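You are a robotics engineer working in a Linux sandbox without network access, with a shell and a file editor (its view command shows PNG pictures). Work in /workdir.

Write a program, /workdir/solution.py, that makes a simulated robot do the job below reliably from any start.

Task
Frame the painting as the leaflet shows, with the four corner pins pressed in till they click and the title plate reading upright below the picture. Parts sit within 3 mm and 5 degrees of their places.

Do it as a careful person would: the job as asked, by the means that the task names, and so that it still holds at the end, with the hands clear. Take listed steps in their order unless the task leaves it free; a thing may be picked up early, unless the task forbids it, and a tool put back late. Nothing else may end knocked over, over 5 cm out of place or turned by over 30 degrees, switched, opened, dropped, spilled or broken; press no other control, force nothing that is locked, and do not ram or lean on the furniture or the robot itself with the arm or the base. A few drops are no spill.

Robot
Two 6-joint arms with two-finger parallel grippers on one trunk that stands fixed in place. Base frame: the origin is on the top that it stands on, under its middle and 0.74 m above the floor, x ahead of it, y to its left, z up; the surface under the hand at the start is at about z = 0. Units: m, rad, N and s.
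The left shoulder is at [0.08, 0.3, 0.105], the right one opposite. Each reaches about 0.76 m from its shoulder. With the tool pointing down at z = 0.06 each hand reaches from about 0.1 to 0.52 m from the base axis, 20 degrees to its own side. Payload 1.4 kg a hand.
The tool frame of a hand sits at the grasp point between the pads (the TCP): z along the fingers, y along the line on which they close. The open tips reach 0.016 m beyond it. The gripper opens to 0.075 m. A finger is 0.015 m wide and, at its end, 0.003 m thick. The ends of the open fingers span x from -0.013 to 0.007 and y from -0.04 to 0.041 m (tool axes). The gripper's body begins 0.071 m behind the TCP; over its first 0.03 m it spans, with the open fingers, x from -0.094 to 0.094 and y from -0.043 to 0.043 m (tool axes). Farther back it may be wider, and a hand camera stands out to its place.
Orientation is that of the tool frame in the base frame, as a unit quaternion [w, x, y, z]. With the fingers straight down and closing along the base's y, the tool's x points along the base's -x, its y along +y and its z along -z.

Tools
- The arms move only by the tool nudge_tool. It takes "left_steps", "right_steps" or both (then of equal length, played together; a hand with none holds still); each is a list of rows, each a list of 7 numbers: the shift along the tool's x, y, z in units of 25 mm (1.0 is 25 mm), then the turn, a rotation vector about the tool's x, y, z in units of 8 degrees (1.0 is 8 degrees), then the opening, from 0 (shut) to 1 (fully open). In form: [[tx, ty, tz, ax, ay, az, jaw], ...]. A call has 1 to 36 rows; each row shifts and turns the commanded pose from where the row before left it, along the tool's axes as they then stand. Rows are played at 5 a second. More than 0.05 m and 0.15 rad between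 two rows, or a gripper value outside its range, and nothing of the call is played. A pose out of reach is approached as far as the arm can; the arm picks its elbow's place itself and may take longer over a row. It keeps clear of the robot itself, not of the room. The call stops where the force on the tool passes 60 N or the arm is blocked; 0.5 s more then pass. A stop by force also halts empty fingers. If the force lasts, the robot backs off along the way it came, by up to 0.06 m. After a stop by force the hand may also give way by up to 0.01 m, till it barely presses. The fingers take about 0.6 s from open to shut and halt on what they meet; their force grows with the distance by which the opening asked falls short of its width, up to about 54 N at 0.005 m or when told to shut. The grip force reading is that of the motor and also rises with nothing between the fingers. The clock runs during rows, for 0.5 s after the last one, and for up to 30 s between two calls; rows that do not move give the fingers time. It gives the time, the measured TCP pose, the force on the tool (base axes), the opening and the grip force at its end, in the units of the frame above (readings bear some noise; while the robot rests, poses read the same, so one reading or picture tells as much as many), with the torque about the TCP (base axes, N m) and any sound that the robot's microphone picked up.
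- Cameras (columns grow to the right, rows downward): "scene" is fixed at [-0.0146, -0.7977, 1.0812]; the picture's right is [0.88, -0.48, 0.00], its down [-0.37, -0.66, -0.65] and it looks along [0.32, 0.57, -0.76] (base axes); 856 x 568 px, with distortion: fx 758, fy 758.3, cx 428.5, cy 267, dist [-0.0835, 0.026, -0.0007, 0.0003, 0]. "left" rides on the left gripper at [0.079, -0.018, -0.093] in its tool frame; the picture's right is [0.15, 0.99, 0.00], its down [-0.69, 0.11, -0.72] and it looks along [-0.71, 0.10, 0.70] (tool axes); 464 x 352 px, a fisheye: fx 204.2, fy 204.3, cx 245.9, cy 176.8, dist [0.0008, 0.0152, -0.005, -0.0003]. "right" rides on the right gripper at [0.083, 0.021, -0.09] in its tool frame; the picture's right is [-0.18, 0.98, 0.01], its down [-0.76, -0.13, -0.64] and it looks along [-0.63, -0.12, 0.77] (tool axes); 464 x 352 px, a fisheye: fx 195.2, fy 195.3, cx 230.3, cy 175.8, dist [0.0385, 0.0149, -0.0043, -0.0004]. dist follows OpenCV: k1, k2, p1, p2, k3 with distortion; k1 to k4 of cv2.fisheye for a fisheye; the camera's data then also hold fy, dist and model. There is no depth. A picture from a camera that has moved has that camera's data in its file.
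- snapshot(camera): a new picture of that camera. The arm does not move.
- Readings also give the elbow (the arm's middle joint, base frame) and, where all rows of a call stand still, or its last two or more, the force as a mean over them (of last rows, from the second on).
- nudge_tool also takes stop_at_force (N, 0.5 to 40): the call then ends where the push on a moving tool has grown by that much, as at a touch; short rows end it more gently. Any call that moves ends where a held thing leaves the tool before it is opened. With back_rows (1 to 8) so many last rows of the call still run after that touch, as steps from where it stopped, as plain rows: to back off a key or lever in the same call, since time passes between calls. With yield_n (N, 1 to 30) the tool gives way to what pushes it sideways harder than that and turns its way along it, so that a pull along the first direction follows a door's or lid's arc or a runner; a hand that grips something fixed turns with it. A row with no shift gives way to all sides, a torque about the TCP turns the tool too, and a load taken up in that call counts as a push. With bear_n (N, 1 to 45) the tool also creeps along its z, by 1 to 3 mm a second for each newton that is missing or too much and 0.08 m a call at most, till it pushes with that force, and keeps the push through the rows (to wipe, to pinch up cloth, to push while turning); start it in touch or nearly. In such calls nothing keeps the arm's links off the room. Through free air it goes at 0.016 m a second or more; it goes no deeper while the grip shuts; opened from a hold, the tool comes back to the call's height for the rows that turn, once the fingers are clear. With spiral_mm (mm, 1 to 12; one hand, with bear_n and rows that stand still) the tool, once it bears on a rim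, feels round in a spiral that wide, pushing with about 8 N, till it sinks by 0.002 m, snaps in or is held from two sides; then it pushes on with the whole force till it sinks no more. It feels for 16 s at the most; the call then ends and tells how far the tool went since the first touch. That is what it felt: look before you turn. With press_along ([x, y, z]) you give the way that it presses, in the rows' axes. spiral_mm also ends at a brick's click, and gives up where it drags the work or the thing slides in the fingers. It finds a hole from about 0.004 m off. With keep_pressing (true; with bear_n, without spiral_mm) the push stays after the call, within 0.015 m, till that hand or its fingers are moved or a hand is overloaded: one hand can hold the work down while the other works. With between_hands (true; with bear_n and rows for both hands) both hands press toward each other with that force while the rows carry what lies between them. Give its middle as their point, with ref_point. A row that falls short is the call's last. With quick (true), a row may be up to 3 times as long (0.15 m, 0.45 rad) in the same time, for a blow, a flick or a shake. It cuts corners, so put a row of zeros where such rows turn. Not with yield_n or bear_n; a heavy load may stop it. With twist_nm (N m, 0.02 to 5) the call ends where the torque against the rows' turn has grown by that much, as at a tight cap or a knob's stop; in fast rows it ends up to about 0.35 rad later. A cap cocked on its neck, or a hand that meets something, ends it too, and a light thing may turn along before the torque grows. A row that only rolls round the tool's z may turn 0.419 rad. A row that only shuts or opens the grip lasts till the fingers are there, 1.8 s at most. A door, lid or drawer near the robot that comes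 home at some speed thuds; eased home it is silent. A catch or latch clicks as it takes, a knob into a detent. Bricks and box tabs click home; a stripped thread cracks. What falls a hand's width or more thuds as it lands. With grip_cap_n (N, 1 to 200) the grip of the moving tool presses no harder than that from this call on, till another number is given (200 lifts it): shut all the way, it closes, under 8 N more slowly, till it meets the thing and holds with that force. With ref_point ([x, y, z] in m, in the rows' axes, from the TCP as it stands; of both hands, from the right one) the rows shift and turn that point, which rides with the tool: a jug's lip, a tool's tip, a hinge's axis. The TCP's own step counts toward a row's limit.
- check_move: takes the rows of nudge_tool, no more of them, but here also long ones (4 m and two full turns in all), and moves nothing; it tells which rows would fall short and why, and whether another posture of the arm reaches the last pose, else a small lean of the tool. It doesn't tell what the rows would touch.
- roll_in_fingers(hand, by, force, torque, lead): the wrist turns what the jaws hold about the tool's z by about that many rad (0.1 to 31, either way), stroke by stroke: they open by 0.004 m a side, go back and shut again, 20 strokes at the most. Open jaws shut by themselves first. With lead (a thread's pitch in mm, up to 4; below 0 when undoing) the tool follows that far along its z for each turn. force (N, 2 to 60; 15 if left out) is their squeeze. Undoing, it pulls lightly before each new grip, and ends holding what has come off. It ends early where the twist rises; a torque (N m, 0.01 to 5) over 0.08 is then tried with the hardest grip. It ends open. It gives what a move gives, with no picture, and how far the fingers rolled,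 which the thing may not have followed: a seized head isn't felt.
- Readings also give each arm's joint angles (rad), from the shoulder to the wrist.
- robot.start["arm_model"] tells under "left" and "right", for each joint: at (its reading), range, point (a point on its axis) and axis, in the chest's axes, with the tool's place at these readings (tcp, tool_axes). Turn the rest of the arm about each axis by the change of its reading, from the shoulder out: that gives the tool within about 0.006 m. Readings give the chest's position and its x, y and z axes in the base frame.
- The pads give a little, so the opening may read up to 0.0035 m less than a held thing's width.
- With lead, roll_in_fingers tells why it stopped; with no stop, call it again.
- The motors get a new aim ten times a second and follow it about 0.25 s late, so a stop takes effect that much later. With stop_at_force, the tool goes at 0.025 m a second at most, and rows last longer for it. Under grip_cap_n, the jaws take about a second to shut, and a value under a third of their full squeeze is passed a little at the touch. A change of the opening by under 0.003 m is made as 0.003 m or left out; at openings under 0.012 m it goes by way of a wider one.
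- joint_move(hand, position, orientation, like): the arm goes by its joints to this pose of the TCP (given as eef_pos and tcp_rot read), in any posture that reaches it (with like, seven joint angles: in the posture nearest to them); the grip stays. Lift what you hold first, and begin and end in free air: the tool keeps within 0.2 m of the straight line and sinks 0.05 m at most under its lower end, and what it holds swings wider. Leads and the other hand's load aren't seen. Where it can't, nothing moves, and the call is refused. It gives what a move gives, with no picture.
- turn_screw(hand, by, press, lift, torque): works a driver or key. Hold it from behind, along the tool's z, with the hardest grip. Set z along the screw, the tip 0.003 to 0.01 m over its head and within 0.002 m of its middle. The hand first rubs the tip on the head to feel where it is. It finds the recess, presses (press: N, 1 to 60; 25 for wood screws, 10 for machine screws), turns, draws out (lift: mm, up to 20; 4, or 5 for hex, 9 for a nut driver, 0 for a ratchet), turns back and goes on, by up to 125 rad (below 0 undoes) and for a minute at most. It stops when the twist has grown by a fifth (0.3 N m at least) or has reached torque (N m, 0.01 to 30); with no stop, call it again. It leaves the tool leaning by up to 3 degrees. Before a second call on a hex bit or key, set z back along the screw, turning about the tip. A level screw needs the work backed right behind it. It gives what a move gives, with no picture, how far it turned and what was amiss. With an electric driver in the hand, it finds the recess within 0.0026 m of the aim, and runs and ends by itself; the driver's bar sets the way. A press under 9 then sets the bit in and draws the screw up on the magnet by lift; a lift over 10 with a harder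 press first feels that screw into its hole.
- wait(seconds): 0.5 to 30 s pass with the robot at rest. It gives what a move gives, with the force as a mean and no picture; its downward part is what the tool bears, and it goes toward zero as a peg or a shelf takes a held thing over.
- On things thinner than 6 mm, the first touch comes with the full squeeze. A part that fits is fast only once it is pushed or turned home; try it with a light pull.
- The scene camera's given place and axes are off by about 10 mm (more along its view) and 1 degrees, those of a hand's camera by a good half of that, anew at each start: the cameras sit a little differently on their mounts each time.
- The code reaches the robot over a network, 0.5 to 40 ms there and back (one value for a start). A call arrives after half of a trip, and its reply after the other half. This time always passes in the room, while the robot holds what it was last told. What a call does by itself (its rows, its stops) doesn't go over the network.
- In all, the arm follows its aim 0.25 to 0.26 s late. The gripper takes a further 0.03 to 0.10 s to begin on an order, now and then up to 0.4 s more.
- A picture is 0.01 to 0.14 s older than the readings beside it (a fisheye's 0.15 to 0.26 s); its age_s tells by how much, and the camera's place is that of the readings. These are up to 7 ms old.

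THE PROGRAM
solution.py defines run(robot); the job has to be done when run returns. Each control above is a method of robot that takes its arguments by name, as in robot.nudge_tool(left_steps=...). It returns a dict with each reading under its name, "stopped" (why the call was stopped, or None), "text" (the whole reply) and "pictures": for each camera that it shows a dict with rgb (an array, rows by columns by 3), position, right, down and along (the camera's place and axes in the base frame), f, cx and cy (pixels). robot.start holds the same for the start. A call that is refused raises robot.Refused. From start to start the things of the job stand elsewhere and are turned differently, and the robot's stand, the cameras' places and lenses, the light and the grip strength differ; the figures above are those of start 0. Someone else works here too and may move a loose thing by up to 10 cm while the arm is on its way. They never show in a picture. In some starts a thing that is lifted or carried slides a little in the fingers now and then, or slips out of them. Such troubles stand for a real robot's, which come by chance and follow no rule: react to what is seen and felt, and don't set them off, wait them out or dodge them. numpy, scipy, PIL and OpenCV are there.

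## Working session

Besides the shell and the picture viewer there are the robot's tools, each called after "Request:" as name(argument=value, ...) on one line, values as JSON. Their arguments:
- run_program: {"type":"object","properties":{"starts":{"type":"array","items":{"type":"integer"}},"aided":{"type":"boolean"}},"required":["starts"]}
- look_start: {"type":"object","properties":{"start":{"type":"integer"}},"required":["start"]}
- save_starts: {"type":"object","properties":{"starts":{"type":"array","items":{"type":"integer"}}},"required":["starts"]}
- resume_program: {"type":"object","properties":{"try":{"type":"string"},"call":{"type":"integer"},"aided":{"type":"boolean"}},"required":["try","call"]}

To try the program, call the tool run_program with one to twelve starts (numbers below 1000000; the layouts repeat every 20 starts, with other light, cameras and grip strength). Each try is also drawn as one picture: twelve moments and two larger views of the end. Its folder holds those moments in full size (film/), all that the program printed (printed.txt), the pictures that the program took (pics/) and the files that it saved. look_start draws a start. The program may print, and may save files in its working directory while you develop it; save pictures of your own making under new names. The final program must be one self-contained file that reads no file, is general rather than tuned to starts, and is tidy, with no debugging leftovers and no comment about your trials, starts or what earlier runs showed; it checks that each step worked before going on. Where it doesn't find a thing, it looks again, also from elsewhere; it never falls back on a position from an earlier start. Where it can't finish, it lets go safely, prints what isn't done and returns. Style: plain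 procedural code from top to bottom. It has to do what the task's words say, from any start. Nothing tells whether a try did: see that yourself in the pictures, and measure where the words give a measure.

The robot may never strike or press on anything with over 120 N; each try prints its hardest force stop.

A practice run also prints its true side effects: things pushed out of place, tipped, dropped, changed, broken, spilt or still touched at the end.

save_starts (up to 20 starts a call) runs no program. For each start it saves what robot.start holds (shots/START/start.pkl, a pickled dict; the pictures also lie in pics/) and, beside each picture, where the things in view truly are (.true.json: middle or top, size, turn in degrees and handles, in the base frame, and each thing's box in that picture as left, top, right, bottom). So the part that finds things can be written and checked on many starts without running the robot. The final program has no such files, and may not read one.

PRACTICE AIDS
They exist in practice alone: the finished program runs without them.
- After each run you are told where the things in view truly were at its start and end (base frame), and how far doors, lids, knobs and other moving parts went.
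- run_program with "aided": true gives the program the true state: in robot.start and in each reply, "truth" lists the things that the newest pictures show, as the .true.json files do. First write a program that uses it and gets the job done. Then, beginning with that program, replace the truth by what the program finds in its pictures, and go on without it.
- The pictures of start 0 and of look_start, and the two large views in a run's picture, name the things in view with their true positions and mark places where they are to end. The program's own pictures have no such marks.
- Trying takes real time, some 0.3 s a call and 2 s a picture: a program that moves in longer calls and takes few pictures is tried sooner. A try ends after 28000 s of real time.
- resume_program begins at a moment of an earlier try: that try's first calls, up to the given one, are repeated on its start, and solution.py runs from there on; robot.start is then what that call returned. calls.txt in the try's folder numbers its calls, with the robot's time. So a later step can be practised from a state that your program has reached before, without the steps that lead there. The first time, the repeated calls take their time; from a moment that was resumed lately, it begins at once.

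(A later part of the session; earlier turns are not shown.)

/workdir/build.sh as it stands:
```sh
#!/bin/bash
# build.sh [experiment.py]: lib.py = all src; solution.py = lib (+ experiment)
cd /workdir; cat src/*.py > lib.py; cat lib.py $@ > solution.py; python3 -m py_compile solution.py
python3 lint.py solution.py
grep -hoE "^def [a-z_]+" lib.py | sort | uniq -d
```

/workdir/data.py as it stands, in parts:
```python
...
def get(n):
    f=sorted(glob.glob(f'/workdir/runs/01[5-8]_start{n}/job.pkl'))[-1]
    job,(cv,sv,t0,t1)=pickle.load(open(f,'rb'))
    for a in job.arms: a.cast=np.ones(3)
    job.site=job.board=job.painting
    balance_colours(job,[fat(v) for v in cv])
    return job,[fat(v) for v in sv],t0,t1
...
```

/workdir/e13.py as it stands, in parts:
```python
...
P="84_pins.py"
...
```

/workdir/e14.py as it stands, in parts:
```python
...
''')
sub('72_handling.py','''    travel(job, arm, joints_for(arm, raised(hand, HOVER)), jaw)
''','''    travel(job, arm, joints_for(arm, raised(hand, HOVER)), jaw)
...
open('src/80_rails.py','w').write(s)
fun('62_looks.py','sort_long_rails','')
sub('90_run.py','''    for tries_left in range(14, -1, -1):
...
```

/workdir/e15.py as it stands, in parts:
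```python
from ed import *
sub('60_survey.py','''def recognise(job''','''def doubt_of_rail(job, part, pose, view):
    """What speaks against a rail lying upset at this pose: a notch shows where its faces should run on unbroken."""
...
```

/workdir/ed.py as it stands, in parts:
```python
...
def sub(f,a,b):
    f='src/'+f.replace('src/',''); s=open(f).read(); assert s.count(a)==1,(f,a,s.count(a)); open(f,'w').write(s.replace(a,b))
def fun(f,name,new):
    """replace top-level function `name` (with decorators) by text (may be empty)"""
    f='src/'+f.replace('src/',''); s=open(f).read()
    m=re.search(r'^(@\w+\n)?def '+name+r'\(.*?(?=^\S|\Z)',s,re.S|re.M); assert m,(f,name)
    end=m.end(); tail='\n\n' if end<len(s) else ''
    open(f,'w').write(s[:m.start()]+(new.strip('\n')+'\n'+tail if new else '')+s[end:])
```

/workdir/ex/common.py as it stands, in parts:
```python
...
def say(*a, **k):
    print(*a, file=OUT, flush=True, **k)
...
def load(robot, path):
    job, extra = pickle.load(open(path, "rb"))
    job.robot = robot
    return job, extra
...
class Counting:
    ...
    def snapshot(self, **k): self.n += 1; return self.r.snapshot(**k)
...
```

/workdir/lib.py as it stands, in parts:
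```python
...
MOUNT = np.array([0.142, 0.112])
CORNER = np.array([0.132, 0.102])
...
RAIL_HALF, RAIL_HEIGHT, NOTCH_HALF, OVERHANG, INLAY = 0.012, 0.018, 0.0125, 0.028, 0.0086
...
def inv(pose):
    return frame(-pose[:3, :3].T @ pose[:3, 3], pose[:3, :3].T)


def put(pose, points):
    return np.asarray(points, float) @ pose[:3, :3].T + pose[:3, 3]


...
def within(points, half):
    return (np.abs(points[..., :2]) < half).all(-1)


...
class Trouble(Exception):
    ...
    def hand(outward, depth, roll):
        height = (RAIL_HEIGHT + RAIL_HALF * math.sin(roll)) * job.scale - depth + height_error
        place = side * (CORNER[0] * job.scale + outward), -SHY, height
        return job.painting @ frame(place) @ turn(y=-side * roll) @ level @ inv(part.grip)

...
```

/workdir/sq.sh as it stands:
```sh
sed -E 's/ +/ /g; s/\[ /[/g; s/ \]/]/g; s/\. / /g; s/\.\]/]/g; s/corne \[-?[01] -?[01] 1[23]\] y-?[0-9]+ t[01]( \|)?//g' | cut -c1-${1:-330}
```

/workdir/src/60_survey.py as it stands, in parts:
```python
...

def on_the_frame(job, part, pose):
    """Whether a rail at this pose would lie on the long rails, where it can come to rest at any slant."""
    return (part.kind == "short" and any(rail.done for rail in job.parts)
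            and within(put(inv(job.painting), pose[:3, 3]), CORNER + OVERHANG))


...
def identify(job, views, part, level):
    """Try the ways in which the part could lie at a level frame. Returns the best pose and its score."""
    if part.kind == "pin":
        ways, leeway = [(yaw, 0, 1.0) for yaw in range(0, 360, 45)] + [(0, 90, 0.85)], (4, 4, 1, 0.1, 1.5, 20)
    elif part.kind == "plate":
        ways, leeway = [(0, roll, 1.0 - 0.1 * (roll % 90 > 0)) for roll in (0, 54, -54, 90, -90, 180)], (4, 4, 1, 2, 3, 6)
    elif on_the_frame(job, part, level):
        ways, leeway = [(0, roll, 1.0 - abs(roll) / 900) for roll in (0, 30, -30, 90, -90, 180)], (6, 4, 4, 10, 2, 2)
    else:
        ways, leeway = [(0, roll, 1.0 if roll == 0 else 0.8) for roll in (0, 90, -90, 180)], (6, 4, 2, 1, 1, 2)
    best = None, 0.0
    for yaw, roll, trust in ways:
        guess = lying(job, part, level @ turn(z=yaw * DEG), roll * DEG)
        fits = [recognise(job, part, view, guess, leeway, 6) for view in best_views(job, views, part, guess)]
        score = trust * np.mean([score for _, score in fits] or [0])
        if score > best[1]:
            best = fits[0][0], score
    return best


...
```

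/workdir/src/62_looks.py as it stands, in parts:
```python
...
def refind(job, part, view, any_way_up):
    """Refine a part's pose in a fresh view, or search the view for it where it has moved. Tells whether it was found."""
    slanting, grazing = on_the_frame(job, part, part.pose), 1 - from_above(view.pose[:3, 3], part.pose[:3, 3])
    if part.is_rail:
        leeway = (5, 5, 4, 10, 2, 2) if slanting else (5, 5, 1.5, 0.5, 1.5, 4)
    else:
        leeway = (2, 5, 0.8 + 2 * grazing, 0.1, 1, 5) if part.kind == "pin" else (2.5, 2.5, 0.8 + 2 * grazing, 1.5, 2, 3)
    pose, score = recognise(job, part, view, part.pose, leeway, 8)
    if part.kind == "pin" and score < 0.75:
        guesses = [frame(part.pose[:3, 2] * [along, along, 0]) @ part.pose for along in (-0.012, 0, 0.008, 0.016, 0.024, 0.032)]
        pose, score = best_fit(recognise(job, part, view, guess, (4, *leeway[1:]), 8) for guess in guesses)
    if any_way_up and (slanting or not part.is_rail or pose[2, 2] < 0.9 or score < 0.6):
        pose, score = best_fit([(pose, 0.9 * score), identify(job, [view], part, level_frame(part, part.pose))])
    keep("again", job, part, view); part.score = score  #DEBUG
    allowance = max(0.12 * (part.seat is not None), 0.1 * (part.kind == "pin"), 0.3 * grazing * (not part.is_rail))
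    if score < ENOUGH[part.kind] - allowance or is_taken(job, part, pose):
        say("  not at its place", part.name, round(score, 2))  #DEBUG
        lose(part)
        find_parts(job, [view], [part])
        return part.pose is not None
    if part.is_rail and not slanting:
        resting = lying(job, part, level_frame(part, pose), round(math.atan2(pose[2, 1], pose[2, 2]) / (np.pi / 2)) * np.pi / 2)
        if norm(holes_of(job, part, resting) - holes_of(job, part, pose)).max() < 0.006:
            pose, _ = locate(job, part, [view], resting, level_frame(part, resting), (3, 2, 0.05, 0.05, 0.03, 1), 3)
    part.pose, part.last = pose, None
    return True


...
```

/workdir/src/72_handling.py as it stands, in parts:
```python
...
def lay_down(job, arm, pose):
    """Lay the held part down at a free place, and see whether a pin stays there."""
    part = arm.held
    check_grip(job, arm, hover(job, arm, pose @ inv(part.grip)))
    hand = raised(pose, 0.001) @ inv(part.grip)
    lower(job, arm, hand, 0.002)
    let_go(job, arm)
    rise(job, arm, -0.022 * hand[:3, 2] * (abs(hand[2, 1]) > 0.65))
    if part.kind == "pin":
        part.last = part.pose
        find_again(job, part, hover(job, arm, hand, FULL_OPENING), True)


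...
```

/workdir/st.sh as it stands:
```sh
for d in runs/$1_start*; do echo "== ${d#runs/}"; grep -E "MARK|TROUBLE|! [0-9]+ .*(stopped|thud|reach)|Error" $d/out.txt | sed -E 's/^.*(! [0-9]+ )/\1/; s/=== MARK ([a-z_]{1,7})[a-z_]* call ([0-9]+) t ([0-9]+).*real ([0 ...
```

```bash
cd /workdir && cat > e16.py <<'EOF'
from ed import *
fun('60_survey.py','on_the_frame','''
def may_slant(job, part, pose):
    """Whether a rail at this pose would lie on the long rails or lean on the mount, where it can come to rest at any slant."""
    points = put(inv(job.painting) @ pose, np.vstack([part.middle, part.points]) * job.scale)
    on_the_frame = part.kind == "short" and any(rail.done for rail in job.parts) and within(points[0], CORNER + OVERHANG)
    on_the_mount = within(points, MOUNT * job.scale + 0.002)
    return on_the_frame or part.is_rail and on_the_mount.any() and not on_the_mount[0]
''')
sub('60_survey.py','elif on_the_frame(job, part, level):','elif may_slant(job, part, level):')
sub('62_looks.py','on_the_frame(job, part, part.pose)','may_slant(job, part, part.pose)')
sub('60_survey.py','[(0, roll, 1.0 - abs(roll) / 900) for roll in (0, 30, -30, 90, -90, 180)]','[(0, roll, max(0.85, 1.0 - abs(roll) / 700)) for roll in (0, 30, -30, 90, -90, 180)]')
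sub('60_survey.py','1.0 if roll == 0 else 0.8) for roll','1.0 if roll == 0 else 0.85) for roll')
sub('72_handling.py','-0.022 * hand[:3, 2]','-0.03 * hand[:3, 2]')
EOF
python3 e16.py; grep -n on_the_frame src/*; ./build.sh ex/common.py ex/full.py; cp -r src src_078
```

```text
src/60_survey.py:94:    on_the_frame = part.kind == "short" and any(rail.done for rail in job.parts) and within(points[0], CORNER + OVERHANG)
src/60_survey.py:96:    return on_the_frame or part.is_rail and on_the_mount.any() and not on_the_mount[0]
```

Request:
run_program(starts=[1000,419])

```text
start 1000: the program ran to its end; ended at 2440 s after 1081 calls; force stops 0; side effects: none; picture: runs/078_start1000/film.png
truly, at the start (base frame, m): drilled frame rail middle [0.533, 0.106, 0.017], turned -75.0 degrees; long frame rail middle [0.326, 0.289, 0.012], turned 3.0 degrees; short frame rail middle [0.409, -0.163, 0.012], turned -178.0 degrees; short frame rail middle [0.238, -0.25, 0.012], turned -175.0 degrees; title plate middle [0.541, 0.241, 0.011], turned -180.0 degrees; corner pin middle [0.612, -0.213, 0.008], turned -180.0 degrees; corner pin middle [0.333, -0.391, 0.008], turned -36.0 degrees; corner pin middle [0.558, -0.347, 0.012], turned 175.0 degrees; corner pin middle [0.473, -0.375, 0.008], turned -169.0 degrees; mounted painting middle [0.403, 0.045, 0.01], turned -88.0 degrees; framing board middle [0.403, 0.046, 0.016], turned -88.0 degrees; framing leaflet middle [0.674, 0.053, 0.132], turned -89.0 degrees
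truly, at the end (base frame, m): drilled frame rail middle [0.3, 0.035, 0.021], turned -85.0 degrees; long frame rail middle [0.494, 0.051, 0.021], turned 95.0 degrees; short frame rail middle [0.407, -0.082, 0.021], turned -175.0 degrees; short frame rail middle [0.387, 0.168, 0.021], turned 5.0 degrees; title plate middle [0.3, 0.034, 0.03], turned -86.0 degrees; corner pin middle [0.31, -0.09, 0.024], turned 120.0 degrees; corner pin middle [0.504, -0.074, 0.024], turned -84.0 degrees; corner pin middle [0.29, 0.16, 0.024], turned -126.0 degrees; corner pin middle [0.483, 0.176, 0.024], turned 115.0 degrees; mounted painting middle [0.397, 0.043, 0.01], turned -85.0 degrees

start 419: the program ran to its end; ended at 2436 s after 1007 calls; force stops 0; side effects: none; picture: runs/078_start419/film.png
truly, at the start (base frame, m): drilled frame rail middle [0.216, 0.16, 0.008], turned -174.0 degrees; long frame rail middle [0.351, 0.268, 0.008], turned 5.0 degrees; short frame rail middle [0.462, -0.272, 0.008], turned 89.0 degrees; short frame rail middle [0.497, -0.441, 0.008], turned -174.0 degrees; title plate middle [0.32, 0.373, 0.007], turned -119.0 degrees; corner pin middle [0.175, -0.148, 0.007], turned -119.0 degrees; corner pin middle [0.318, -0.23, 0.007], turned 155.0 degrees; corner pin middle [0.171, -0.463, 0.007], turned 123.0 degrees; corner pin middle [0.413, -0.212, 0.007], turned -23.0 degrees; framing board middle [0.309, -0.033, 0.012], turned -86.0 degrees; mounted painting middle [0.309, -0.033, 0.005], turned -86.0 degrees; framing leaflet middle [0.572, -0.015, 0.122], turned -86.0 degrees
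truly, at the end (base frame, m): drilled frame rail middle [0.205, -0.04, 0.017], turned 94.0 degrees; long frame rail middle [0.41, -0.025, 0.017], turned -86.0 degrees; short frame rail middle [0.297, 0.1, 0.016], turned -176.0 degrees; short frame rail middle [0.318, -0.164, 0.016], turned -176.0 degrees; title plate middle [0.205, -0.04, 0.026], turned -86.0 degrees; corner pin middle [0.4, 0.107, 0.02], turned -133.0 degrees; corner pin middle [0.195, 0.092, 0.019], turned -98.0 degrees; corner pin middle [0.215, -0.172, 0.019], turned -142.0 degrees; corner pin middle [0.419, -0.157, 0.019], turned -52.0 degrees; framing board middle [0.309, -0.033, 0.012], turned -86.0 degrees; mounted painting middle [0.307, -0.033, 0.005], turned -86.0 degrees
```

```bash
cd /workdir && bash st.sh 078 | cut -c1-900; grep -c "? ok" runs/078*/out.txt; grep -h "? [lr]" runs/078*/out.txt | cut -c1-200; cat t97.py; python3 - <<'EOF'
import json,glob
for s in (6,16,26,36,66):
    f=glob.glob(f'/workdir/shots/{s}/pics/*scene*.true.json')
    if not f: continue
    T=json.load(open(f[0]))
    T=T if isinstance(T,list) else T.get('things',T)
    print(s,[(t['name'][:8],[round(x,3) for x in t['centre']],t.get('yaw'),t.get('tilt')) for t in T if 'pin' in t['name'] or 'board' in t['name']])
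EOF
```

```text
== 078_start1000
calibra@43;survey@65;! 165 (left hand): the held thing left the tool;T:long rail slipped out of the fingers;tidy_up@165;tidy_up@258;calibra@301;sort_lo@311;! 427 (left hand): the held thing left the tool;T:long rail slipped out of the fingers;build_f@429;build_f@656;set_pin@732;set_pin@867;set_pin@938;set_pin@1007;set_pla@1078;withdra@1081;
t 2440.0 real 2460 cpu 330
== 078_start419
calibra@43;survey@64;tidy_up@164;sort_lo@170;T:long rail does not lie along the canvas;build_f@259;build_f@502;set_pin@574;set_pin@641;   ? right hand would fall short: row 1, 4, 5 (row 1: the arm would meet the robot's body;;set_pin@660;set_pin@741;set_pin@807;T:title plate lies where no hand can get at it;set_pla@886;T:title plate lies where no hand can get at it;set_pla@902;set_pla@1004;withdra@1007;
t 2436.2 real 2513 cpu 480
runs/078_start1000/out.txt:13
runs/078_start419/out.txt:14
   ? right hand would fall short: row 1, 4, 5 (row 1: the arm would meet the robot's body; short by 0.034 m and 0.017 rad; noTROUBLE the right arm would meet the robot's body
from data import *
import sys
for run in sorted(sum((glob.glob(f"runs/{r}_start*") for r in sys.argv[1:]),[])):
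    tr={}
    for f in sorted(glob.glob(run+"/k*.pkl"))+[]:
        try: job,_=pickle.load(open(f,'rb'))
        except Exception: continue
        for i,p in enumerate(job.parts):
            if p.kind!="pin": continue
            L=tr.setdefault(i,[])
            if p.grip is not None or p.seat is not None:
                if L and L[-1] is not None: L.append(None)
            elif p.pose is not None:
                q=inv(job.board)@p.pose
                e=(q[0,3],q[1,3],np.degrees(math.atan2(q[1,2],q[0,2])),job.time,job.scale,getattr(p,"restless",0))
                if not L or L[-1] is None or norm(np.subtract(e[:2],L[-1][0][:2]))>.004: L.append([e,job.time])
                else: L[-1][1]=job.time
    for i,L in tr.items():
        seg=[];segs=[]
        for e in L+[None]:
            if e is None: segs.append(seg); seg=[]
            else: seg.append(e)
        for seg in segs[1:]:
            if len(seg)>1 and norm(np.subtract(seg[0][0][:2],seg[-1][0][:2]))>.012 and seg[-1][1]-seg[0][0][3]>20:
                seg=seg if len(seg)<5 else seg[:1]+seg[2:4]+seg[-1:]
                print(run[5:].replace("_start","/")," > ".join(f"{e[0]*1000:.0f},{e[1]*1000:.0f} a{e[2]:.0f} t{e[3]-seg[0][0][3]:.0f}" for e,_ in seg),f"..{seg[-1][1]-seg[0][0][3]:.0f}")
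6 [('corner p', [0.572, -0.485, 0.0], -83.0, 90), ('corner p', [0.633, -0.388, 0.0], 170.0, 90), ('corner p', [0.444, -0.306, 0.004], -18.0, 90), ('corner p', [0.382, -0.318, 0.003], 18.0, 90), ('framing ', [0.394, -0.005, 0.008], -84.0, 0)]
16 [('corner p', [0.276, -0.328, 0.005], -36.0, 90), ('corner p', [0.531, -0.186, 0.006], -75.0, 90), ('corner p', [0.645, -0.4, 0.002], -170.0, 90), ('corner p', [0.318, -0.438, 0.005], -17.0, 90), ('framing ', [0.407, -0.017, 0.01], -85.0, 0)]
26 [('corner p', [0.596, -0.479, 0.0], -82.0, 90), ('corner p', [0.625, -0.367, 0.0], 177.0, 90), ('corner p', [0.441, -0.318, 0.004], -18.0, 90), ('corner p', [0.391, -0.331, 0.004], 18.0, 90), ('framing ', [0.394, -0.005, 0.008], -84.0, 0)]
36 [('corner p', [0.276, -0.328, 0.005], -36.0, 90), ('corner p', [0.529, -0.183, 0.005], 106.0, 90), ('corner p', [0.661, -0.389, 0.002], 12.0, 90), ('corner p', [0.318, -0.438, 0.005], -17.0, 90), ('framing ', [0.407, -0.017, 0.01], -85.0, 0)]
66 [('corner p', [0.57, -0.47, 0.0], -83.0, 90), ('corner p', [0.632, -0.389, 0.0], 169.0, 90), ('corner p', [0.441, -0.304, 0.003], -18.0, 90), ('corner p', [0.382, -0.318, 0.003], 18.0, 90), ('framing ', [0.394, -0.005, 0.008], -84.0, 0)]
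```

```bash
cd /workdir; ls ex; cat t94.py; python3 - <<'EOF'
import json,glob,numpy as np
for s in range(20):
    f=glob.glob(f'/workdir/shots/{s}/pics/*.true.json'); P={}
    for g in f:
        T=json.load(open(g)); T=T if isinstance(T,list) else T.get('things',T)
        for t in T:
            if 'pin' in t['name']: P[tuple(t['centre'])]=t['yaw']
    print(s,[(round(c[0],2),round(c[1],2),int(y),round(float(np.hypot(c[0]-.08,c[1]+.3)),2)) for c,y in P.items() if np.hypot(c[0]-.08,c[1]+.3)>.42])
EOF
```

```text
cal.py
close.py
common.py
fine.py
fing.py
full.py
looks.py
p10.py
p11.py
p12.py
p7.py
p9.py
pin1.py
pin2.py
pin3.py
pin4.py
pin5.py
pr1.py
r1.py
r2.py
rail1.py
rail2.py
rail3.py
rail4.py
rail5.py
rail6.py
rails.py
ramp.py
roll.py
selfc.py
servo.py
settle.py
stair.py
tr.py
from data import *
import lib
job,_=pickle.load(open("runs/072_start303/m1198.pkl",'rb'))
job.holds={}
part=[p for p in job.parts if p.kind=="pin" and not p.done][0]
for p in job.parts:
    if p.kind=="pin" and not p.done: p.pose=None; p.missed=[]
for a in job.arms: a.snags=[]; a.held=None
H=[h for h in holds_for(job,part) if h.cost<4]
ys=np.arange(0.21,-0.22,-0.03)
print("      "+"".join("|" if abs(y)<.01 or abs(abs(y)-.3)<.01 else " " for y in ys))
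for x in np.arange(0.12,-0.1,-0.03):
    row=""
    for y in ys:
        n=0
        for yaw in (0,45,90,135):
            pose=lying(job,part,flat(x,y,0,yaw*DEG),0); part.pose=pose
            things=things_near(job,part,pose)
            n+=any(strain(job,h,q,things)<np.inf for q in rolled(part,pose) for h in H)
        row+=".123#"[n]
    print(f"{x:5.2f} {row}",flush=True)
0 [(0.61, -0.21, 176, 0.54), (0.56, -0.35, 175, 0.48)]
1 [(0.52, -0.46, 100, 0.46)]
2 []
3 []
4 [(0.51, -0.3, 13, 0.43)]
5 []
6 [(0.57, -0.48, -83, 0.53), (0.63, -0.39, 170, 0.56)]
7 [(0.51, -0.25, -38, 0.44), (0.51, -0.34, 159, 0.43)]
8 []
9 [(0.59, -0.42, -5, 0.52)]
10 []
11 [(0.46, -0.09, 20, 0.44)]
12 []
13 [(0.5, -0.41, -171, 0.44)]
14 []
15 [(0.52, 0.12, 173, 0.61), (0.56, 0.05, 5, 0.59), (0.24, 0.1, -140, 0.43)]
16 [(0.53, -0.19, -75, 0.47), (0.65, -0.4, -170, 0.57)]
17 [(0.51, -0.27, 13, 0.43)]
18 [(0.49, -0.09, 72, 0.46)]
19 []
```

```bash
cd /workdir && cat > ex/p13.py <<'EOF'
def main(robot):
    r = robot.r
    for k in range(9):
        P = {}
        for cam in ("scene", "right"):
            s = r.snapshot(camera=cam)
            for t in s["truth"]:
                if "pin" in t["name"] and np.hypot(t["centre"][0] - .08, t["centre"][1] + .3) > .42: P[tuple(t["centre"][:2])] = t["yaw"]
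        say(round(s["time_s"]), sorted((*c, round(y), round(float(np.hypot(c[0] - .08, c[1] + .3)), 3)) for c, y in P.items()))
        r.wait(seconds=10 if k < 1 else 30)
EOF
./build.sh ex/common.py ex/p13.py
```

```text
(no output)
```

Request:
run_program(starts=[406,416,6,16,26,36,66,216], aided=true)

```text
start 406: the program ran to its end; ended at 0 s after 2 calls; force stops 0; side effects: none; picture: runs/079_start406/film.png
truly, at the start (base frame, m): drilled frame rail middle [0.353, 0.298, 0.004], turned 5.0 degrees; long frame rail middle [0.376, 0.23, 0.004], turned -168.0 degrees; short frame rail middle [0.309, -0.257, 0.004], turned 1.0 degrees; short frame rail middle [0.276, -0.416, 0.004], turned -113.0 degrees; title plate middle [0.297, 0.347, 0.004], turned 167.0 degrees; corner pin middle [0.591, -0.433, 0.0], turned -79.0 degrees; corner pin middle [0.662, -0.359, 0.0], turned -3.0 degrees; corner pin middle [0.439, -0.304, 0.004], turned 69.0 degrees; corner pin middle [0.38, -0.319, 0.004], turned 96.0 degrees; mounted painting middle [0.394, -0.005, 0.002], turned -84.0 degrees; framing board middle [0.394, -0.005, 0.008], turned -84.0 degrees; framing leaflet middle [0.657, 0.023, 0.119], turned -84.0 degrees
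truly, at the end (base frame, m): drilled frame rail middle [0.353, 0.298, 0.004], turned 5.0 degrees; long frame rail middle [0.376, 0.23, 0.004], turned -168.0 degrees; short frame rail middle [0.309, -0.257, 0.004], turned 1.0 degrees; short frame rail middle [0.276, -0.416, 0.004], turned -113.0 degrees; title plate middle [0.297, 0.347, 0.004], turned 167.0 degrees; corner pin middle [0.591, -0.433, 0.0], turned -81.0 degrees; corner pin middle [0.662, -0.359, 0.0], turned -3.0 degrees; corner pin middle [0.439, -0.304, 0.004], turned 69.0 degrees; corner pin middle [0.38, -0.319, 0.004], turned 96.0 degrees; mounted painting middle [0.394, -0.005, 0.002], turned -84.0 degrees; framing board middle [0.394, -0.005, 0.008], turned -84.0 degrees; framing leaflet middle [0.657, 0.023, 0.119], turned -84.0 degrees

start 416: the program ran to its end; ended at 0 s after 2 calls; force stops 0; side effects: none; picture: runs/079_start416/film.png
truly, at the start (base frame, m): drilled frame rail middle [0.476, 0.31, 0.006], turned 180.0 degrees; long frame rail middle [0.375, 0.231, 0.006], turned -178.0 degrees; short frame rail middle [0.396, -0.248, 0.006], turned -180.0 degrees; short frame rail middle [0.442, -0.318, 0.006], turned 3.0 degrees; title plate middle [0.343, 0.361, 0.008], turned 148.0 degrees; corner pin middle [0.276, -0.328, 0.005], turned -36.0 degrees; corner pin middle [0.529, -0.183, 0.005], turned 106.0 degrees; corner pin middle [0.655, -0.403, 0.002], turned -170.0 degrees; corner pin middle [0.318, -0.438, 0.005], turned -17.0 degrees; framing board middle [0.407, -0.017, 0.01], turned -85.0 degrees; mounted painting middle [0.407, -0.017, 0.004], turned -85.0 degrees; framing leaflet middle [0.67, 0.004, 0.119], turned -85.0 degrees
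truly, at the end (base frame, m): drilled frame rail middle [0.476, 0.31, 0.006], turned 180.0 degrees; long frame rail middle [0.375, 0.231, 0.006], turned -178.0 degrees; short frame rail middle [0.396, -0.248, 0.006], turned -180.0 degrees; short frame rail middle [0.442, -0.318, 0.006], turned 3.0 degrees; title plate middle [0.343, 0.361, 0.008], turned 148.0 degrees; corner pin middle [0.276, -0.328, 0.005], turned -36.0 degrees; corner pin middle [0.529, -0.183, 0.005], turned 106.0 degrees; corner pin middle [0.655, -0.403, 0.002], turned -170.0 degrees; corner pin middle [0.318, -0.438, 0.005], turned -17.0 degrees; framing board middle [0.407, -0.017, 0.01], turned -85.0 degrees; mounted painting middle [0.407, -0.017, 0.004], turned -85.0 degrees; framing leaflet middle [0.67, 0.004, 0.119], turned -85.0 degrees

start 6: the program ran to its end; ended at 0 s after 2 calls; force stops 0; side effects: none; picture: runs/079_start6/film.png
truly, at the start (base frame, m): drilled frame rail middle [0.353, 0.298, 0.004], turned 5.0 degrees; long frame rail middle [0.376, 0.23, 0.004], turned -168.0 degrees; short frame rail middle [0.309, -0.257, 0.004], turned 1.0 degrees; short frame rail middle [0.276, -0.416, 0.004], turned -113.0 degrees; title plate middle [0.297, 0.347, 0.004], turned 167.0 degrees; corner pin middle [0.572, -0.485, 0.0], turned -83.0 degrees; corner pin middle [0.633, -0.388, 0.0], turned 170.0 degrees; corner pin middle [0.444, -0.306, 0.004], turned -18.0 degrees; corner pin middle [0.382, -0.318, 0.003], turned 18.0 degrees; mounted painting middle [0.394, -0.005, 0.002], turned -84.0 degrees; framing board middle [0.394, -0.005, 0.008], turned -84.0 degrees; framing leaflet middle [0.657, 0.023, 0.119], turned -84.0 degrees
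truly, at the end (base frame, m): drilled frame rail middle [0.353, 0.298, 0.004], turned 5.0 degrees; long frame rail middle [0.376, 0.23, 0.004], turned -168.0 degrees; short frame rail middle [0.309, -0.257, 0.004], turned 1.0 degrees; short frame rail middle [0.276, -0.416, 0.004], turned -113.0 degrees; title plate middle [0.297, 0.347, 0.004], turned 167.0 degrees; corner pin middle [0.572, -0.485, 0.0], turned -83.0 degrees; corner pin middle [0.633, -0.388, 0.0], turned 170.0 degrees; corner pin middle [0.444, -0.306, 0.004], turned -18.0 degrees; corner pin middle [0.382, -0.318, 0.003], turned 18.0 degrees; mounted painting middle [0.394, -0.005, 0.002], turned -84.0 degrees; framing board middle [0.394, -0.005, 0.008], turned -84.0 degrees; framing leaflet middle [0.657, 0.023, 0.119], turned -84.0 degrees

start 16: the program ran to its end; ended at 0 s after 2 calls; force stops 0; side effects: none; picture: runs/079_start16/film.png
truly, at the start (base frame, m): drilled frame rail middle [0.476, 0.31, 0.006], turned 180.0 degrees; long frame rail middle [0.375, 0.231, 0.006], turned -178.0 degrees; short frame rail middle [0.396, -0.248, 0.006], turned -180.0 degrees; short frame rail middle [0.442, -0.318, 0.006], turned 3.0 degrees; title plate middle [0.343, 0.361, 0.008], turned 147.0 degrees; corner pin middle [0.276, -0.328, 0.005], turned -36.0 degrees; corner pin middle [0.531, -0.186, 0.006], turned -75.0 degrees; corner pin middle [0.645, -0.4, 0.002], turned -170.0 degrees; corner pin middle [0.318, -0.438, 0.005], turned -17.0 degrees; framing board middle [0.407, -0.017, 0.01], turned -85.0 degrees; mounted painting middle [0.407, -0.017, 0.004], turned -85.0 degrees; framing leaflet middle [0.67, 0.004, 0.119], turned -85.0 degrees
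truly, at the end (base frame, m): drilled frame rail middle [0.476, 0.31, 0.006], turned 180.0 degrees; long frame rail middle [0.375, 0.231, 0.006], turned -178.0 degrees; short frame rail middle [0.396, -0.248, 0.006], turned -180.0 degrees; short frame rail middle [0.442, -0.318, 0.006], turned 3.0 degrees; title plate middle [0.343, 0.361, 0.008], turned 147.0 degrees; corner pin middle [0.276, -0.328, 0.005], turned -36.0 degrees; corner pin middle [0.531, -0.186, 0.006], turned -75.0 degrees; corner pin middle [0.645, -0.4, 0.002], turned -170.0 degrees; corner pin middle [0.318, -0.438, 0.005], turned -17.0 degrees; framing board middle [0.407, -0.017, 0.01], turned -85.0 degrees; mounted painting middle [0.407, -0.017, 0.004], turned -85.0 degrees; framing leaflet middle [0.67, 0.004, 0.119], turned -85.0 degrees

start 26: the program ran to its end; ended at 0 s after 2 calls; force stops 0; side effects: none; picture: runs/079_start26/film.png
truly, at the start (base frame, m): drilled frame rail middle [0.353, 0.298, 0.004], turned 5.0 degrees; long frame rail middle [0.376, 0.23, 0.004], turned -168.0 degrees; short frame rail middle [0.309, -0.257, 0.004], turned 1.0 degrees; short frame rail middle [0.276, -0.416, 0.004], turned -113.0 degrees; title plate middle [0.297, 0.347, 0.004], turned 167.0 degrees; corner pin middle [0.596, -0.479, 0.0], turned -82.0 degrees; corner pin middle [0.625, -0.367, 0.0], turned 177.0 degrees; corner pin middle [0.441, -0.318, 0.004], turned -18.0 degrees; corner pin middle [0.391, -0.331, 0.004], turned 18.0 degrees; mounted painting middle [0.394, -0.005, 0.002], turned -84.0 degrees; framing board middle [0.394, -0.005, 0.008], turned -84.0 degrees; framing leaflet middle [0.657, 0.023, 0.119], turned -84.0 degrees
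truly, at the end (base frame, m): drilled frame rail middle [0.353, 0.298, 0.004], turned 5.0 degrees; long frame rail middle [0.376, 0.23, 0.004], turned -168.0 degrees; short frame rail middle [0.309, -0.257, 0.004], turned 1.0 degrees; short frame rail middle [0.276, -0.416, 0.004], turned -113.0 degrees; title plate middle [0.297, 0.347, 0.004], turned 167.0 degrees; corner pin middle [0.596, -0.479, 0.0], turned -82.0 degrees; corner pin middle [0.625, -0.367, 0.0], turned 177.0 degrees; corner pin middle [0.441, -0.318, 0.004], turned -18.0 degrees; corner pin middle [0.391, -0.331, 0.004], turned 18.0 degrees; mounted painting middle [0.394, -0.005, 0.002], turned -84.0 degrees; framing board middle [0.394, -0.005, 0.008], turned -84.0 degrees; framing leaflet middle [0.657, 0.023, 0.119], turned -84.0 degrees

start 36: the program ran to its end; ended at 0 s after 2 calls; force stops 0; side effects: none; picture: runs/079_start36/film.png
truly, at the start (base frame, m): drilled frame rail middle [0.476, 0.31, 0.006], turned 180.0 degrees; long frame rail middle [0.375, 0.231, 0.006], turned -178.0 degrees; short frame rail middle [0.396, -0.248, 0.006], turned -180.0 degrees; short frame rail middle [0.442, -0.318, 0.006], turned 3.0 degrees; title plate middle [0.343, 0.361, 0.008], turned 147.0 degrees; corner pin middle [0.276, -0.328, 0.005], turned -36.0 degrees; corner pin middle [0.529, -0.183, 0.005], turned 106.0 degrees; corner pin middle [0.661, -0.389, 0.002], turned 12.0 degrees; corner pin middle [0.318, -0.438, 0.005], turned -17.0 degrees; framing board middle [0.407, -0.017, 0.01], turned -85.0 degrees; mounted painting middle [0.407, -0.017, 0.004], turned -85.0 degrees; framing leaflet middle [0.67, 0.004, 0.119], turned -85.0 degrees
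truly, at the end (base frame, m): drilled frame rail middle [0.476, 0.31, 0.006], turned 180.0 degrees; long frame rail middle [0.375, 0.231, 0.006], turned -178.0 degrees; short frame rail middle [0.396, -0.248, 0.006], turned -180.0 degrees; short frame rail middle [0.442, -0.318, 0.006], turned 3.0 degrees; title plate middle [0.343, 0.361, 0.008], turned 147.0 degrees; corner pin middle [0.276, -0.328, 0.005], turned -36.0 degrees; corner pin middle [0.529, -0.183, 0.005], turned 106.0 degrees; corner pin middle [0.661, -0.389, 0.002], turned 12.0 degrees; corner pin middle [0.318, -0.438, 0.005], turned -17.0 degrees; framing board middle [0.407, -0.017, 0.01], turned -85.0 degrees; mounted painting middle [0.407, -0.017, 0.004], turned -85.0 degrees; framing leaflet middle [0.67, 0.004, 0.119], turned -85.0 degrees

start 66: the program ran to its end; ended at 0 s after 2 calls; force stops 0; side effects: none; picture: runs/079_start66/film.png
truly, at the start (base frame, m): drilled frame rail middle [0.353, 0.298, 0.004], turned 5.0 degrees; long frame rail middle [0.376, 0.23, 0.004], turned -168.0 degrees; short frame rail middle [0.309, -0.257, 0.004], turned 1.0 degrees; short frame rail middle [0.276, -0.416, 0.004], turned -113.0 degrees; title plate middle [0.297, 0.347, 0.004], turned 167.0 degrees; corner pin middle [0.57, -0.47, 0.0], turned -83.0 degrees; corner pin middle [0.632, -0.389, 0.0], turned 169.0 degrees; corner pin middle [0.441, -0.304, 0.003], turned -18.0 degrees; corner pin middle [0.382, -0.318, 0.003], turned 18.0 degrees; mounted painting middle [0.394, -0.005, 0.002], turned -84.0 degrees; framing board middle [0.394, -0.005, 0.008], turned -84.0 degrees; framing leaflet middle [0.657, 0.023, 0.119], turned -84.0 degrees
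truly, at the end (base frame, m): drilled frame rail middle [0.353, 0.298, 0.004], turned 5.0 degrees; long frame rail middle [0.376, 0.23, 0.004], turned -168.0 degrees; short frame rail middle [0.309, -0.257, 0.004], turned 1.0 degrees; short frame rail middle [0.276, -0.416, 0.004], turned -113.0 degrees; title plate middle [0.297, 0.347, 0.004], turned 167.0 degrees; corner pin middle [0.57, -0.47, 0.0], turned -83.0 degrees; corner pin middle [0.632, -0.389, 0.0], turned 169.0 degrees; corner pin middle [0.441, -0.304, 0.003], turned -18.0 degrees; corner pin middle [0.382, -0.318, 0.003], turned 18.0 degrees; mounted painting middle [0.394, -0.005, 0.002], turned -84.0 degrees; framing board middle [0.394, -0.005, 0.008], turned -84.0 degrees; framing leaflet middle [0.657, 0.023, 0.119], turned -84.0 degrees

start 216: the program ran to its end; ended at 0 s after 2 calls; force stops 0; side effects: none; picture: runs/079_start216/film.png
truly, at the start (base frame, m): drilled frame rail middle [0.476, 0.31, 0.006], turned 180.0 degrees; long frame rail middle [0.375, 0.231, 0.006], turned -178.0 degrees; short frame rail middle [0.396, -0.248, 0.006], turned -180.0 degrees; short frame rail middle [0.442, -0.318, 0.006], turned 3.0 degrees; title plate middle [0.344, 0.361, 0.008], turned 148.0 degrees; corner pin middle [0.276, -0.328, 0.005], turned -36.0 degrees; corner pin middle [0.528, -0.179, 0.006], turned 106.0 degrees; corner pin middle [0.633, -0.394, 0.002], turned -170.0 degrees; corner pin middle [0.318, -0.438, 0.005], turned -17.0 degrees; framing board middle [0.407, -0.017, 0.01], turned -85.0 degrees; mounted painting middle [0.407, -0.017, 0.004], turned -85.0 degrees; framing leaflet middle [0.67, 0.004, 0.119], turned -85.0 degrees
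truly, at the end (base frame, m): drilled frame rail middle [0.476, 0.31, 0.006], turned 180.0 degrees; long frame rail middle [0.375, 0.231, 0.006], turned -178.0 degrees; short frame rail middle [0.396, -0.248, 0.006], turned -180.0 degrees; short frame rail middle [0.442, -0.318, 0.006], turned 3.0 degrees; title plate middle [0.344, 0.361, 0.008], turned 148.0 degrees; corner pin middle [0.276, -0.328, 0.005], turned -36.0 degrees; corner pin middle [0.528, -0.179, 0.006], turned 106.0 degrees; corner pin middle [0.633, -0.394, 0.002], turned -170.0 degrees; corner pin middle [0.318, -0.438, 0.005], turned -17.0 degrees; framing board middle [0.407, -0.017, 0.01], turned -85.0 degrees; mounted painting middle [0.407, -0.017, 0.004], turned -85.0 degrees; framing leaflet middle [0.67, 0.004, 0.119], turned -85.0 degrees
```

```bash
cd /workdir; for s in 406 416 6 16 26 36 66 216; do echo == $s; cat runs/079_start$s/out.txt | uniq -f1 | tr -d ',[]'; done
```

```text
== 406
Traceback (most recent call last):
  File "solution.py" line 2780 in run
    main(Counting(robot globals().get("CALL" 0)))
    ~~~~^^^^^^^^^^^^^^^^^^^^^^^^^^^^^^^^^^^^^^^^^^^
  File "solution.py" line 2828 in main
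    say(round(s"time_s") sorted((*c round(y) round(float(np.hypot(c0 - .08 c1 + .3)) 3)) for c y in P.items()))
              ~^^^^^^^^^^
KeyError: 'time_s'

== 416
Traceback (most recent call last):
  File "solution.py" line 2780 in run
    main(Counting(robot globals().get("CALL" 0)))
    ~~~~^^^^^^^^^^^^^^^^^^^^^^^^^^^^^^^^^^^^^^^^^^^
  File "solution.py" line 2828 in main
    say(round(s"time_s") sorted((*c round(y) round(float(np.hypot(c0 - .08 c1 + .3)) 3)) for c y in P.items()))
              ~^^^^^^^^^^
KeyError: 'time_s'

== 6
Traceback (most recent call last):
  File "solution.py" line 2780 in run
    main(Counting(robot globals().get("CALL" 0)))
    ~~~~^^^^^^^^^^^^^^^^^^^^^^^^^^^^^^^^^^^^^^^^^^^
  File "solution.py" line 2828 in main
    say(round(s"time_s") sorted((*c round(y) round(float(np.hypot(c0 - .08 c1 + .3)) 3)) for c y in P.items()))
              ~^^^^^^^^^^
KeyError: 'time_s'

== 16
Traceback (most recent call last):
  File "solution.py" line 2780 in run
    main(Counting(robot globals().get("CALL" 0)))
    ~~~~^^^^^^^^^^^^^^^^^^^^^^^^^^^^^^^^^^^^^^^^^^^
  File "solution.py" line 2828 in main
    say(round(s"time_s") sorted((*c round(y) round(float(np.hypot(c0 - .08 c1 + .3)) 3)) for c y in P.items()))
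              ~^^^^^^^^^^
KeyError: 'time_s'

== 26
Traceback (most recent call last):
  File "solution.py" line 2780 in run
    main(Counting(robot globals().get("CALL" 0)))
    ~~~~^^^^^^^^^^^^^^^^^^^^^^^^^^^^^^^^^^^^^^^^^^^
  File "solution.py" line 2828 in main
    say(round(s"time_s") sorted((*c round(y) round(float(np.hypot(c0 - .08 c1 + .3)) 3)) for c y in P.items()))
              ~^^^^^^^^^^
KeyError: 'time_s'

== 36
Traceback (most recent call last):
  File "solution.py" line 2780 in run
    main(Counting(robot globals().get("CALL" 0)))
    ~~~~^^^^^^^^^^^^^^^^^^^^^^^^^^^^^^^^^^^^^^^^^^^
  File "solution.py" line 2828 in main
    say(round(s"time_s") sorted((*c round(y) round(float(np.hypot(c0 - .08 c1 + .3)) 3)) for c y in P.items()))
              ~^^^^^^^^^^
KeyError: 'time_s'

== 66
Traceback (most recent call last):
  File "solution.py" line 2780 in run
    main(Counting(robot globals().get("CALL" 0)))
    ~~~~^^^^^^^^^^^^^^^^^^^^^^^^^^^^^^^^^^^^^^^^^^^
  File "solution.py" line 2828 in main
    say(round(s"time_s") sorted((*c round(y) round(float(np.hypot(c0 - .08 c1 + .3)) 3)) for c y in P.items()))
              ~^^^^^^^^^^
KeyError: 'time_s'

== 216
Traceback (most recent call last):
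  File "solution.py" line 2780 in run
    main(Counting(robot globals().get("CALL" 0)))
    ~~~~^^^^^^^^^^^^^^^^^^^^^^^^^^^^^^^^^^^^^^^^^^^
  File "solution.py" line 2828 in main
    say(round(s"time_s") sorted((*c round(y) round(float(np.hypot(c0 - .08 c1 + .3)) 3)) for c y in P.items()))
              ~^^^^^^^^^^
KeyError: 'time_s'
```

```bash
cd /workdir && sed -i 's/say(round(s\["time_s"\]), /say(max(0, 30 * k - 20), /' ex/p13.py && ./build.sh ex/common.py ex/p13.py
```

```text
(no output)
```

Request:
run_program(starts=[406,416,26,36], aided=true)

```text
start 406: the program ran to its end; ended at 255 s after 27 calls; force stops 0; side effects: none; picture: runs/080_start406/film.png
truly, at the start (base frame, m): drilled frame rail middle [0.353, 0.298, 0.004], turned 5.0 degrees; long frame rail middle [0.376, 0.23, 0.004], turned -168.0 degrees; short frame rail middle [0.309, -0.257, 0.004], turned 1.0 degrees; short frame rail middle [0.276, -0.416, 0.004], turned -113.0 degrees; title plate middle [0.297, 0.347, 0.004], turned 167.0 degrees; corner pin middle [0.591, -0.433, 0.0], turned -79.0 degrees; corner pin middle [0.662, -0.359, 0.0], turned -3.0 degrees; corner pin middle [0.439, -0.304, 0.004], turned 69.0 degrees; corner pin middle [0.38, -0.319, 0.004], turned 96.0 degrees; mounted painting middle [0.394, -0.005, 0.002], turned -84.0 degrees; framing board middle [0.394, -0.005, 0.008], turned -84.0 degrees; framing leaflet middle [0.657, 0.023, 0.119], turned -84.0 degrees
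truly, at the end (base frame, m): drilled frame rail middle [0.353, 0.298, 0.004], turned 5.0 degrees; long frame rail middle [0.376, 0.23, 0.004], turned -168.0 degrees; short frame rail middle [0.309, -0.257, 0.004], turned 1.0 degrees; short frame rail middle [0.276, -0.416, 0.004], turned -113.0 degrees; title plate middle [0.297, 0.347, 0.004], turned 167.0 degrees; corner pin middle [0.804, -0.4, 0.0], turned -82.0 degrees; corner pin middle [0.71, -0.192, 0.0], turned 178.0 degrees; corner pin middle [0.439, -0.304, 0.004], turned 69.0 degrees; corner pin middle [0.38, -0.319, 0.004], turned 96.0 degrees; mounted painting middle [0.394, -0.005, 0.002], turned -84.0 degrees; framing board middle [0.394, -0.005, 0.008], turned -84.0 degrees; framing leaflet middle [0.657, 0.023, 0.119], turned -84.0 degrees

start 416: the program ran to its end; ended at 255 s after 27 calls; force stops 0; side effects: none; picture: runs/080_start416/film.png
truly, at the start (base frame, m): drilled frame rail middle [0.476, 0.31, 0.006], turned 180.0 degrees; long frame rail middle [0.375, 0.231, 0.006], turned -178.0 degrees; short frame rail middle [0.396, -0.248, 0.006], turned -180.0 degrees; short frame rail middle [0.442, -0.318, 0.006], turned 3.0 degrees; title plate middle [0.343, 0.361, 0.008], turned 148.0 degrees; corner pin middle [0.276, -0.328, 0.005], turned -36.0 degrees; corner pin middle [0.529, -0.183, 0.005], turned 106.0 degrees; corner pin middle [0.655, -0.403, 0.002], turned -170.0 degrees; corner pin middle [0.318, -0.438, 0.005], turned -17.0 degrees; framing board middle [0.407, -0.017, 0.01], turned -85.0 degrees; mounted painting middle [0.407, -0.017, 0.004], turned -85.0 degrees; framing leaflet middle [0.67, 0.004, 0.119], turned -85.0 degrees
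truly, at the end (base frame, m): drilled frame rail middle [0.476, 0.31, 0.006], turned 180.0 degrees; long frame rail middle [0.375, 0.231, 0.006], turned -178.0 degrees; short frame rail middle [0.396, -0.248, 0.006], turned -180.0 degrees; short frame rail middle [0.442, -0.318, 0.006], turned 3.0 degrees; title plate middle [0.343, 0.361, 0.008], turned 148.0 degrees; corner pin middle [0.276, -0.328, 0.005], turned -36.0 degrees; corner pin middle [0.529, -0.183, 0.005], turned 106.0 degrees; corner pin middle [0.721, -0.782, 0.002], turned -167.0 degrees; corner pin middle [0.318, -0.438, 0.005], turned -17.0 degrees; framing board middle [0.407, -0.017, 0.01], turned -85.0 degrees; mounted painting middle [0.407, -0.017, 0.004], turned -85.0 degrees; framing leaflet middle [0.67, 0.004, 0.119], turned -85.0 degrees

start 26: the program ran to its end; ended at 255 s after 27 calls; force stops 0; side effects: none; picture: runs/080_start26/film.png
truly, at the start (base frame, m): drilled frame rail middle [0.353, 0.298, 0.004], turned 5.0 degrees; long frame rail middle [0.376, 0.23, 0.004], turned -168.0 degrees; short frame rail middle [0.309, -0.257, 0.004], turned 1.0 degrees; short frame rail middle [0.276, -0.416, 0.004], turned -113.0 degrees; title plate middle [0.297, 0.347, 0.004], turned 167.0 degrees; corner pin middle [0.596, -0.479, 0.0], turned -82.0 degrees; corner pin middle [0.625, -0.367, 0.0], turned 177.0 degrees; corner pin middle [0.441, -0.318, 0.004], turned -18.0 degrees; corner pin middle [0.391, -0.331, 0.004], turned 18.0 degrees; mounted painting middle [0.394, -0.005, 0.002], turned -84.0 degrees; framing board middle [0.394, -0.005, 0.008], turned -84.0 degrees; framing leaflet middle [0.657, 0.023, 0.119], turned -84.0 degrees
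truly, at the end (base frame, m): drilled frame rail middle [0.353, 0.298, 0.004], turned 5.0 degrees; long frame rail middle [0.376, 0.23, 0.004], turned -168.0 degrees; short frame rail middle [0.309, -0.257, 0.004], turned 1.0 degrees; short frame rail middle [0.276, -0.416, 0.004], turned -113.0 degrees; title plate middle [0.297, 0.347, 0.004], turned 167.0 degrees; corner pin middle [0.808, -0.45, 0.0], turned -81.0 degrees; corner pin middle [0.632, -0.2, 0.0], turned 177.0 degrees; corner pin middle [0.429, -0.332, 0.003], turned 162.0 degrees; corner pin middle [0.391, -0.336, 0.003], turned 18.0 degrees; mounted painting middle [0.394, -0.005, 0.002], turned -84.0 degrees; framing board middle [0.394, -0.005, 0.008], turned -84.0 degrees; framing leaflet middle [0.657, 0.023, 0.119], turned -84.0 degrees

start 36: the program ran to its end; ended at 255 s after 27 calls; force stops 0; side effects: none; picture: runs/080_start36/film.png
truly, at the start (base frame, m): drilled frame rail middle [0.476, 0.31, 0.006], turned 180.0 degrees; long frame rail middle [0.375, 0.231, 0.006], turned -178.0 degrees; short frame rail middle [0.396, -0.248, 0.006], turned -180.0 degrees; short frame rail middle [0.442, -0.318, 0.006], turned 3.0 degrees; title plate middle [0.343, 0.361, 0.008], turned 147.0 degrees; corner pin middle [0.276, -0.328, 0.005], turned -36.0 degrees; corner pin middle [0.529, -0.183, 0.005], turned 106.0 degrees; corner pin middle [0.661, -0.389, 0.002], turned 12.0 degrees; corner pin middle [0.318, -0.438, 0.005], turned -17.0 degrees; framing board middle [0.407, -0.017, 0.01], turned -85.0 degrees; mounted painting middle [0.407, -0.017, 0.004], turned -85.0 degrees; framing leaflet middle [0.67, 0.004, 0.119], turned -85.0 degrees
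truly, at the end (base frame, m): drilled frame rail middle [0.476, 0.31, 0.006], turned 180.0 degrees; long frame rail middle [0.375, 0.231, 0.006], turned -178.0 degrees; short frame rail middle [0.396, -0.248, 0.006], turned -180.0 degrees; short frame rail middle [0.442, -0.318, 0.006], turned 3.0 degrees; title plate middle [0.343, 0.361, 0.008], turned 147.0 degrees; corner pin middle [0.276, -0.328, 0.005], turned -36.0 degrees; corner pin middle [0.529, -0.183, 0.005], turned 106.0 degrees; corner pin middle [0.661, -0.389, 0.002], turned 12.0 degrees; corner pin middle [0.318, -0.438, 0.005], turned -17.0 degrees; framing board middle [0.407, -0.017, 0.01], turned -85.0 degrees; mounted painting middle [0.407, -0.017, 0.004], turned -85.0 degrees; framing leaflet middle [0.67, 0.004, 0.119], turned -85.0 degrees
```

```bash
cd /workdir; for s in 406 416 26 36; do echo == $s; cat runs/080_start$s/out.txt | uniq -f1 | tr -d ',[]' | head -12; done
```

```text
== 406
0 (0.591 -0.433 -81 0.528) (0.662 -0.359 -3 0.585)
10 (0.622 -0.428 -81 0.557) (0.664 -0.328 -3 0.585) (0.664 -0.327 -3 0.585)
40 (0.669 -0.237 -3 0.592) (0.711 -0.415 -81 0.641)
70 (0.71 -0.192 178 0.639) (0.801 -0.4 -82 0.728)
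100 (0.71 -0.192 178 0.639) (0.804 -0.4 -82 0.731)
== 416
0 (0.529 -0.183 106 0.464) (0.655 -0.403 -170 0.584)
10 (0.529 -0.183 106 0.464) (0.657 -0.419 -170 0.589)
40 (0.529 -0.183 106 0.464) (0.665 -0.464 -170 0.608)
70 (0.529 -0.183 106 0.464) (0.673 -0.509 -170 0.629)
100 (0.529 -0.183 106 0.464) (0.681 -0.555 -170 0.653)
130 (0.529 -0.183 106 0.464)
190 (0.529 -0.183 106 0.464) (0.704 -0.691 -170 0.736)
220 (0.529 -0.183 106 0.464) (0.712 -0.736 -170 0.768)
== 26
0 (0.596 -0.479 -82 0.546) (0.625 -0.367 177 0.549)
10 (0.626 -0.347 177 0.548) (0.628 -0.474 -82 0.575)
40 (0.629 -0.288 177 0.549) (0.718 -0.461 -82 0.658)
70 (0.632 -0.229 177 0.557) (0.808 -0.45 -82 0.743)
100 (0.632 -0.2 177 0.561) (0.808 -0.45 -81 0.743)
== 36
0 (0.529 -0.183 106 0.464) (0.661 -0.389 12 0.588)
```

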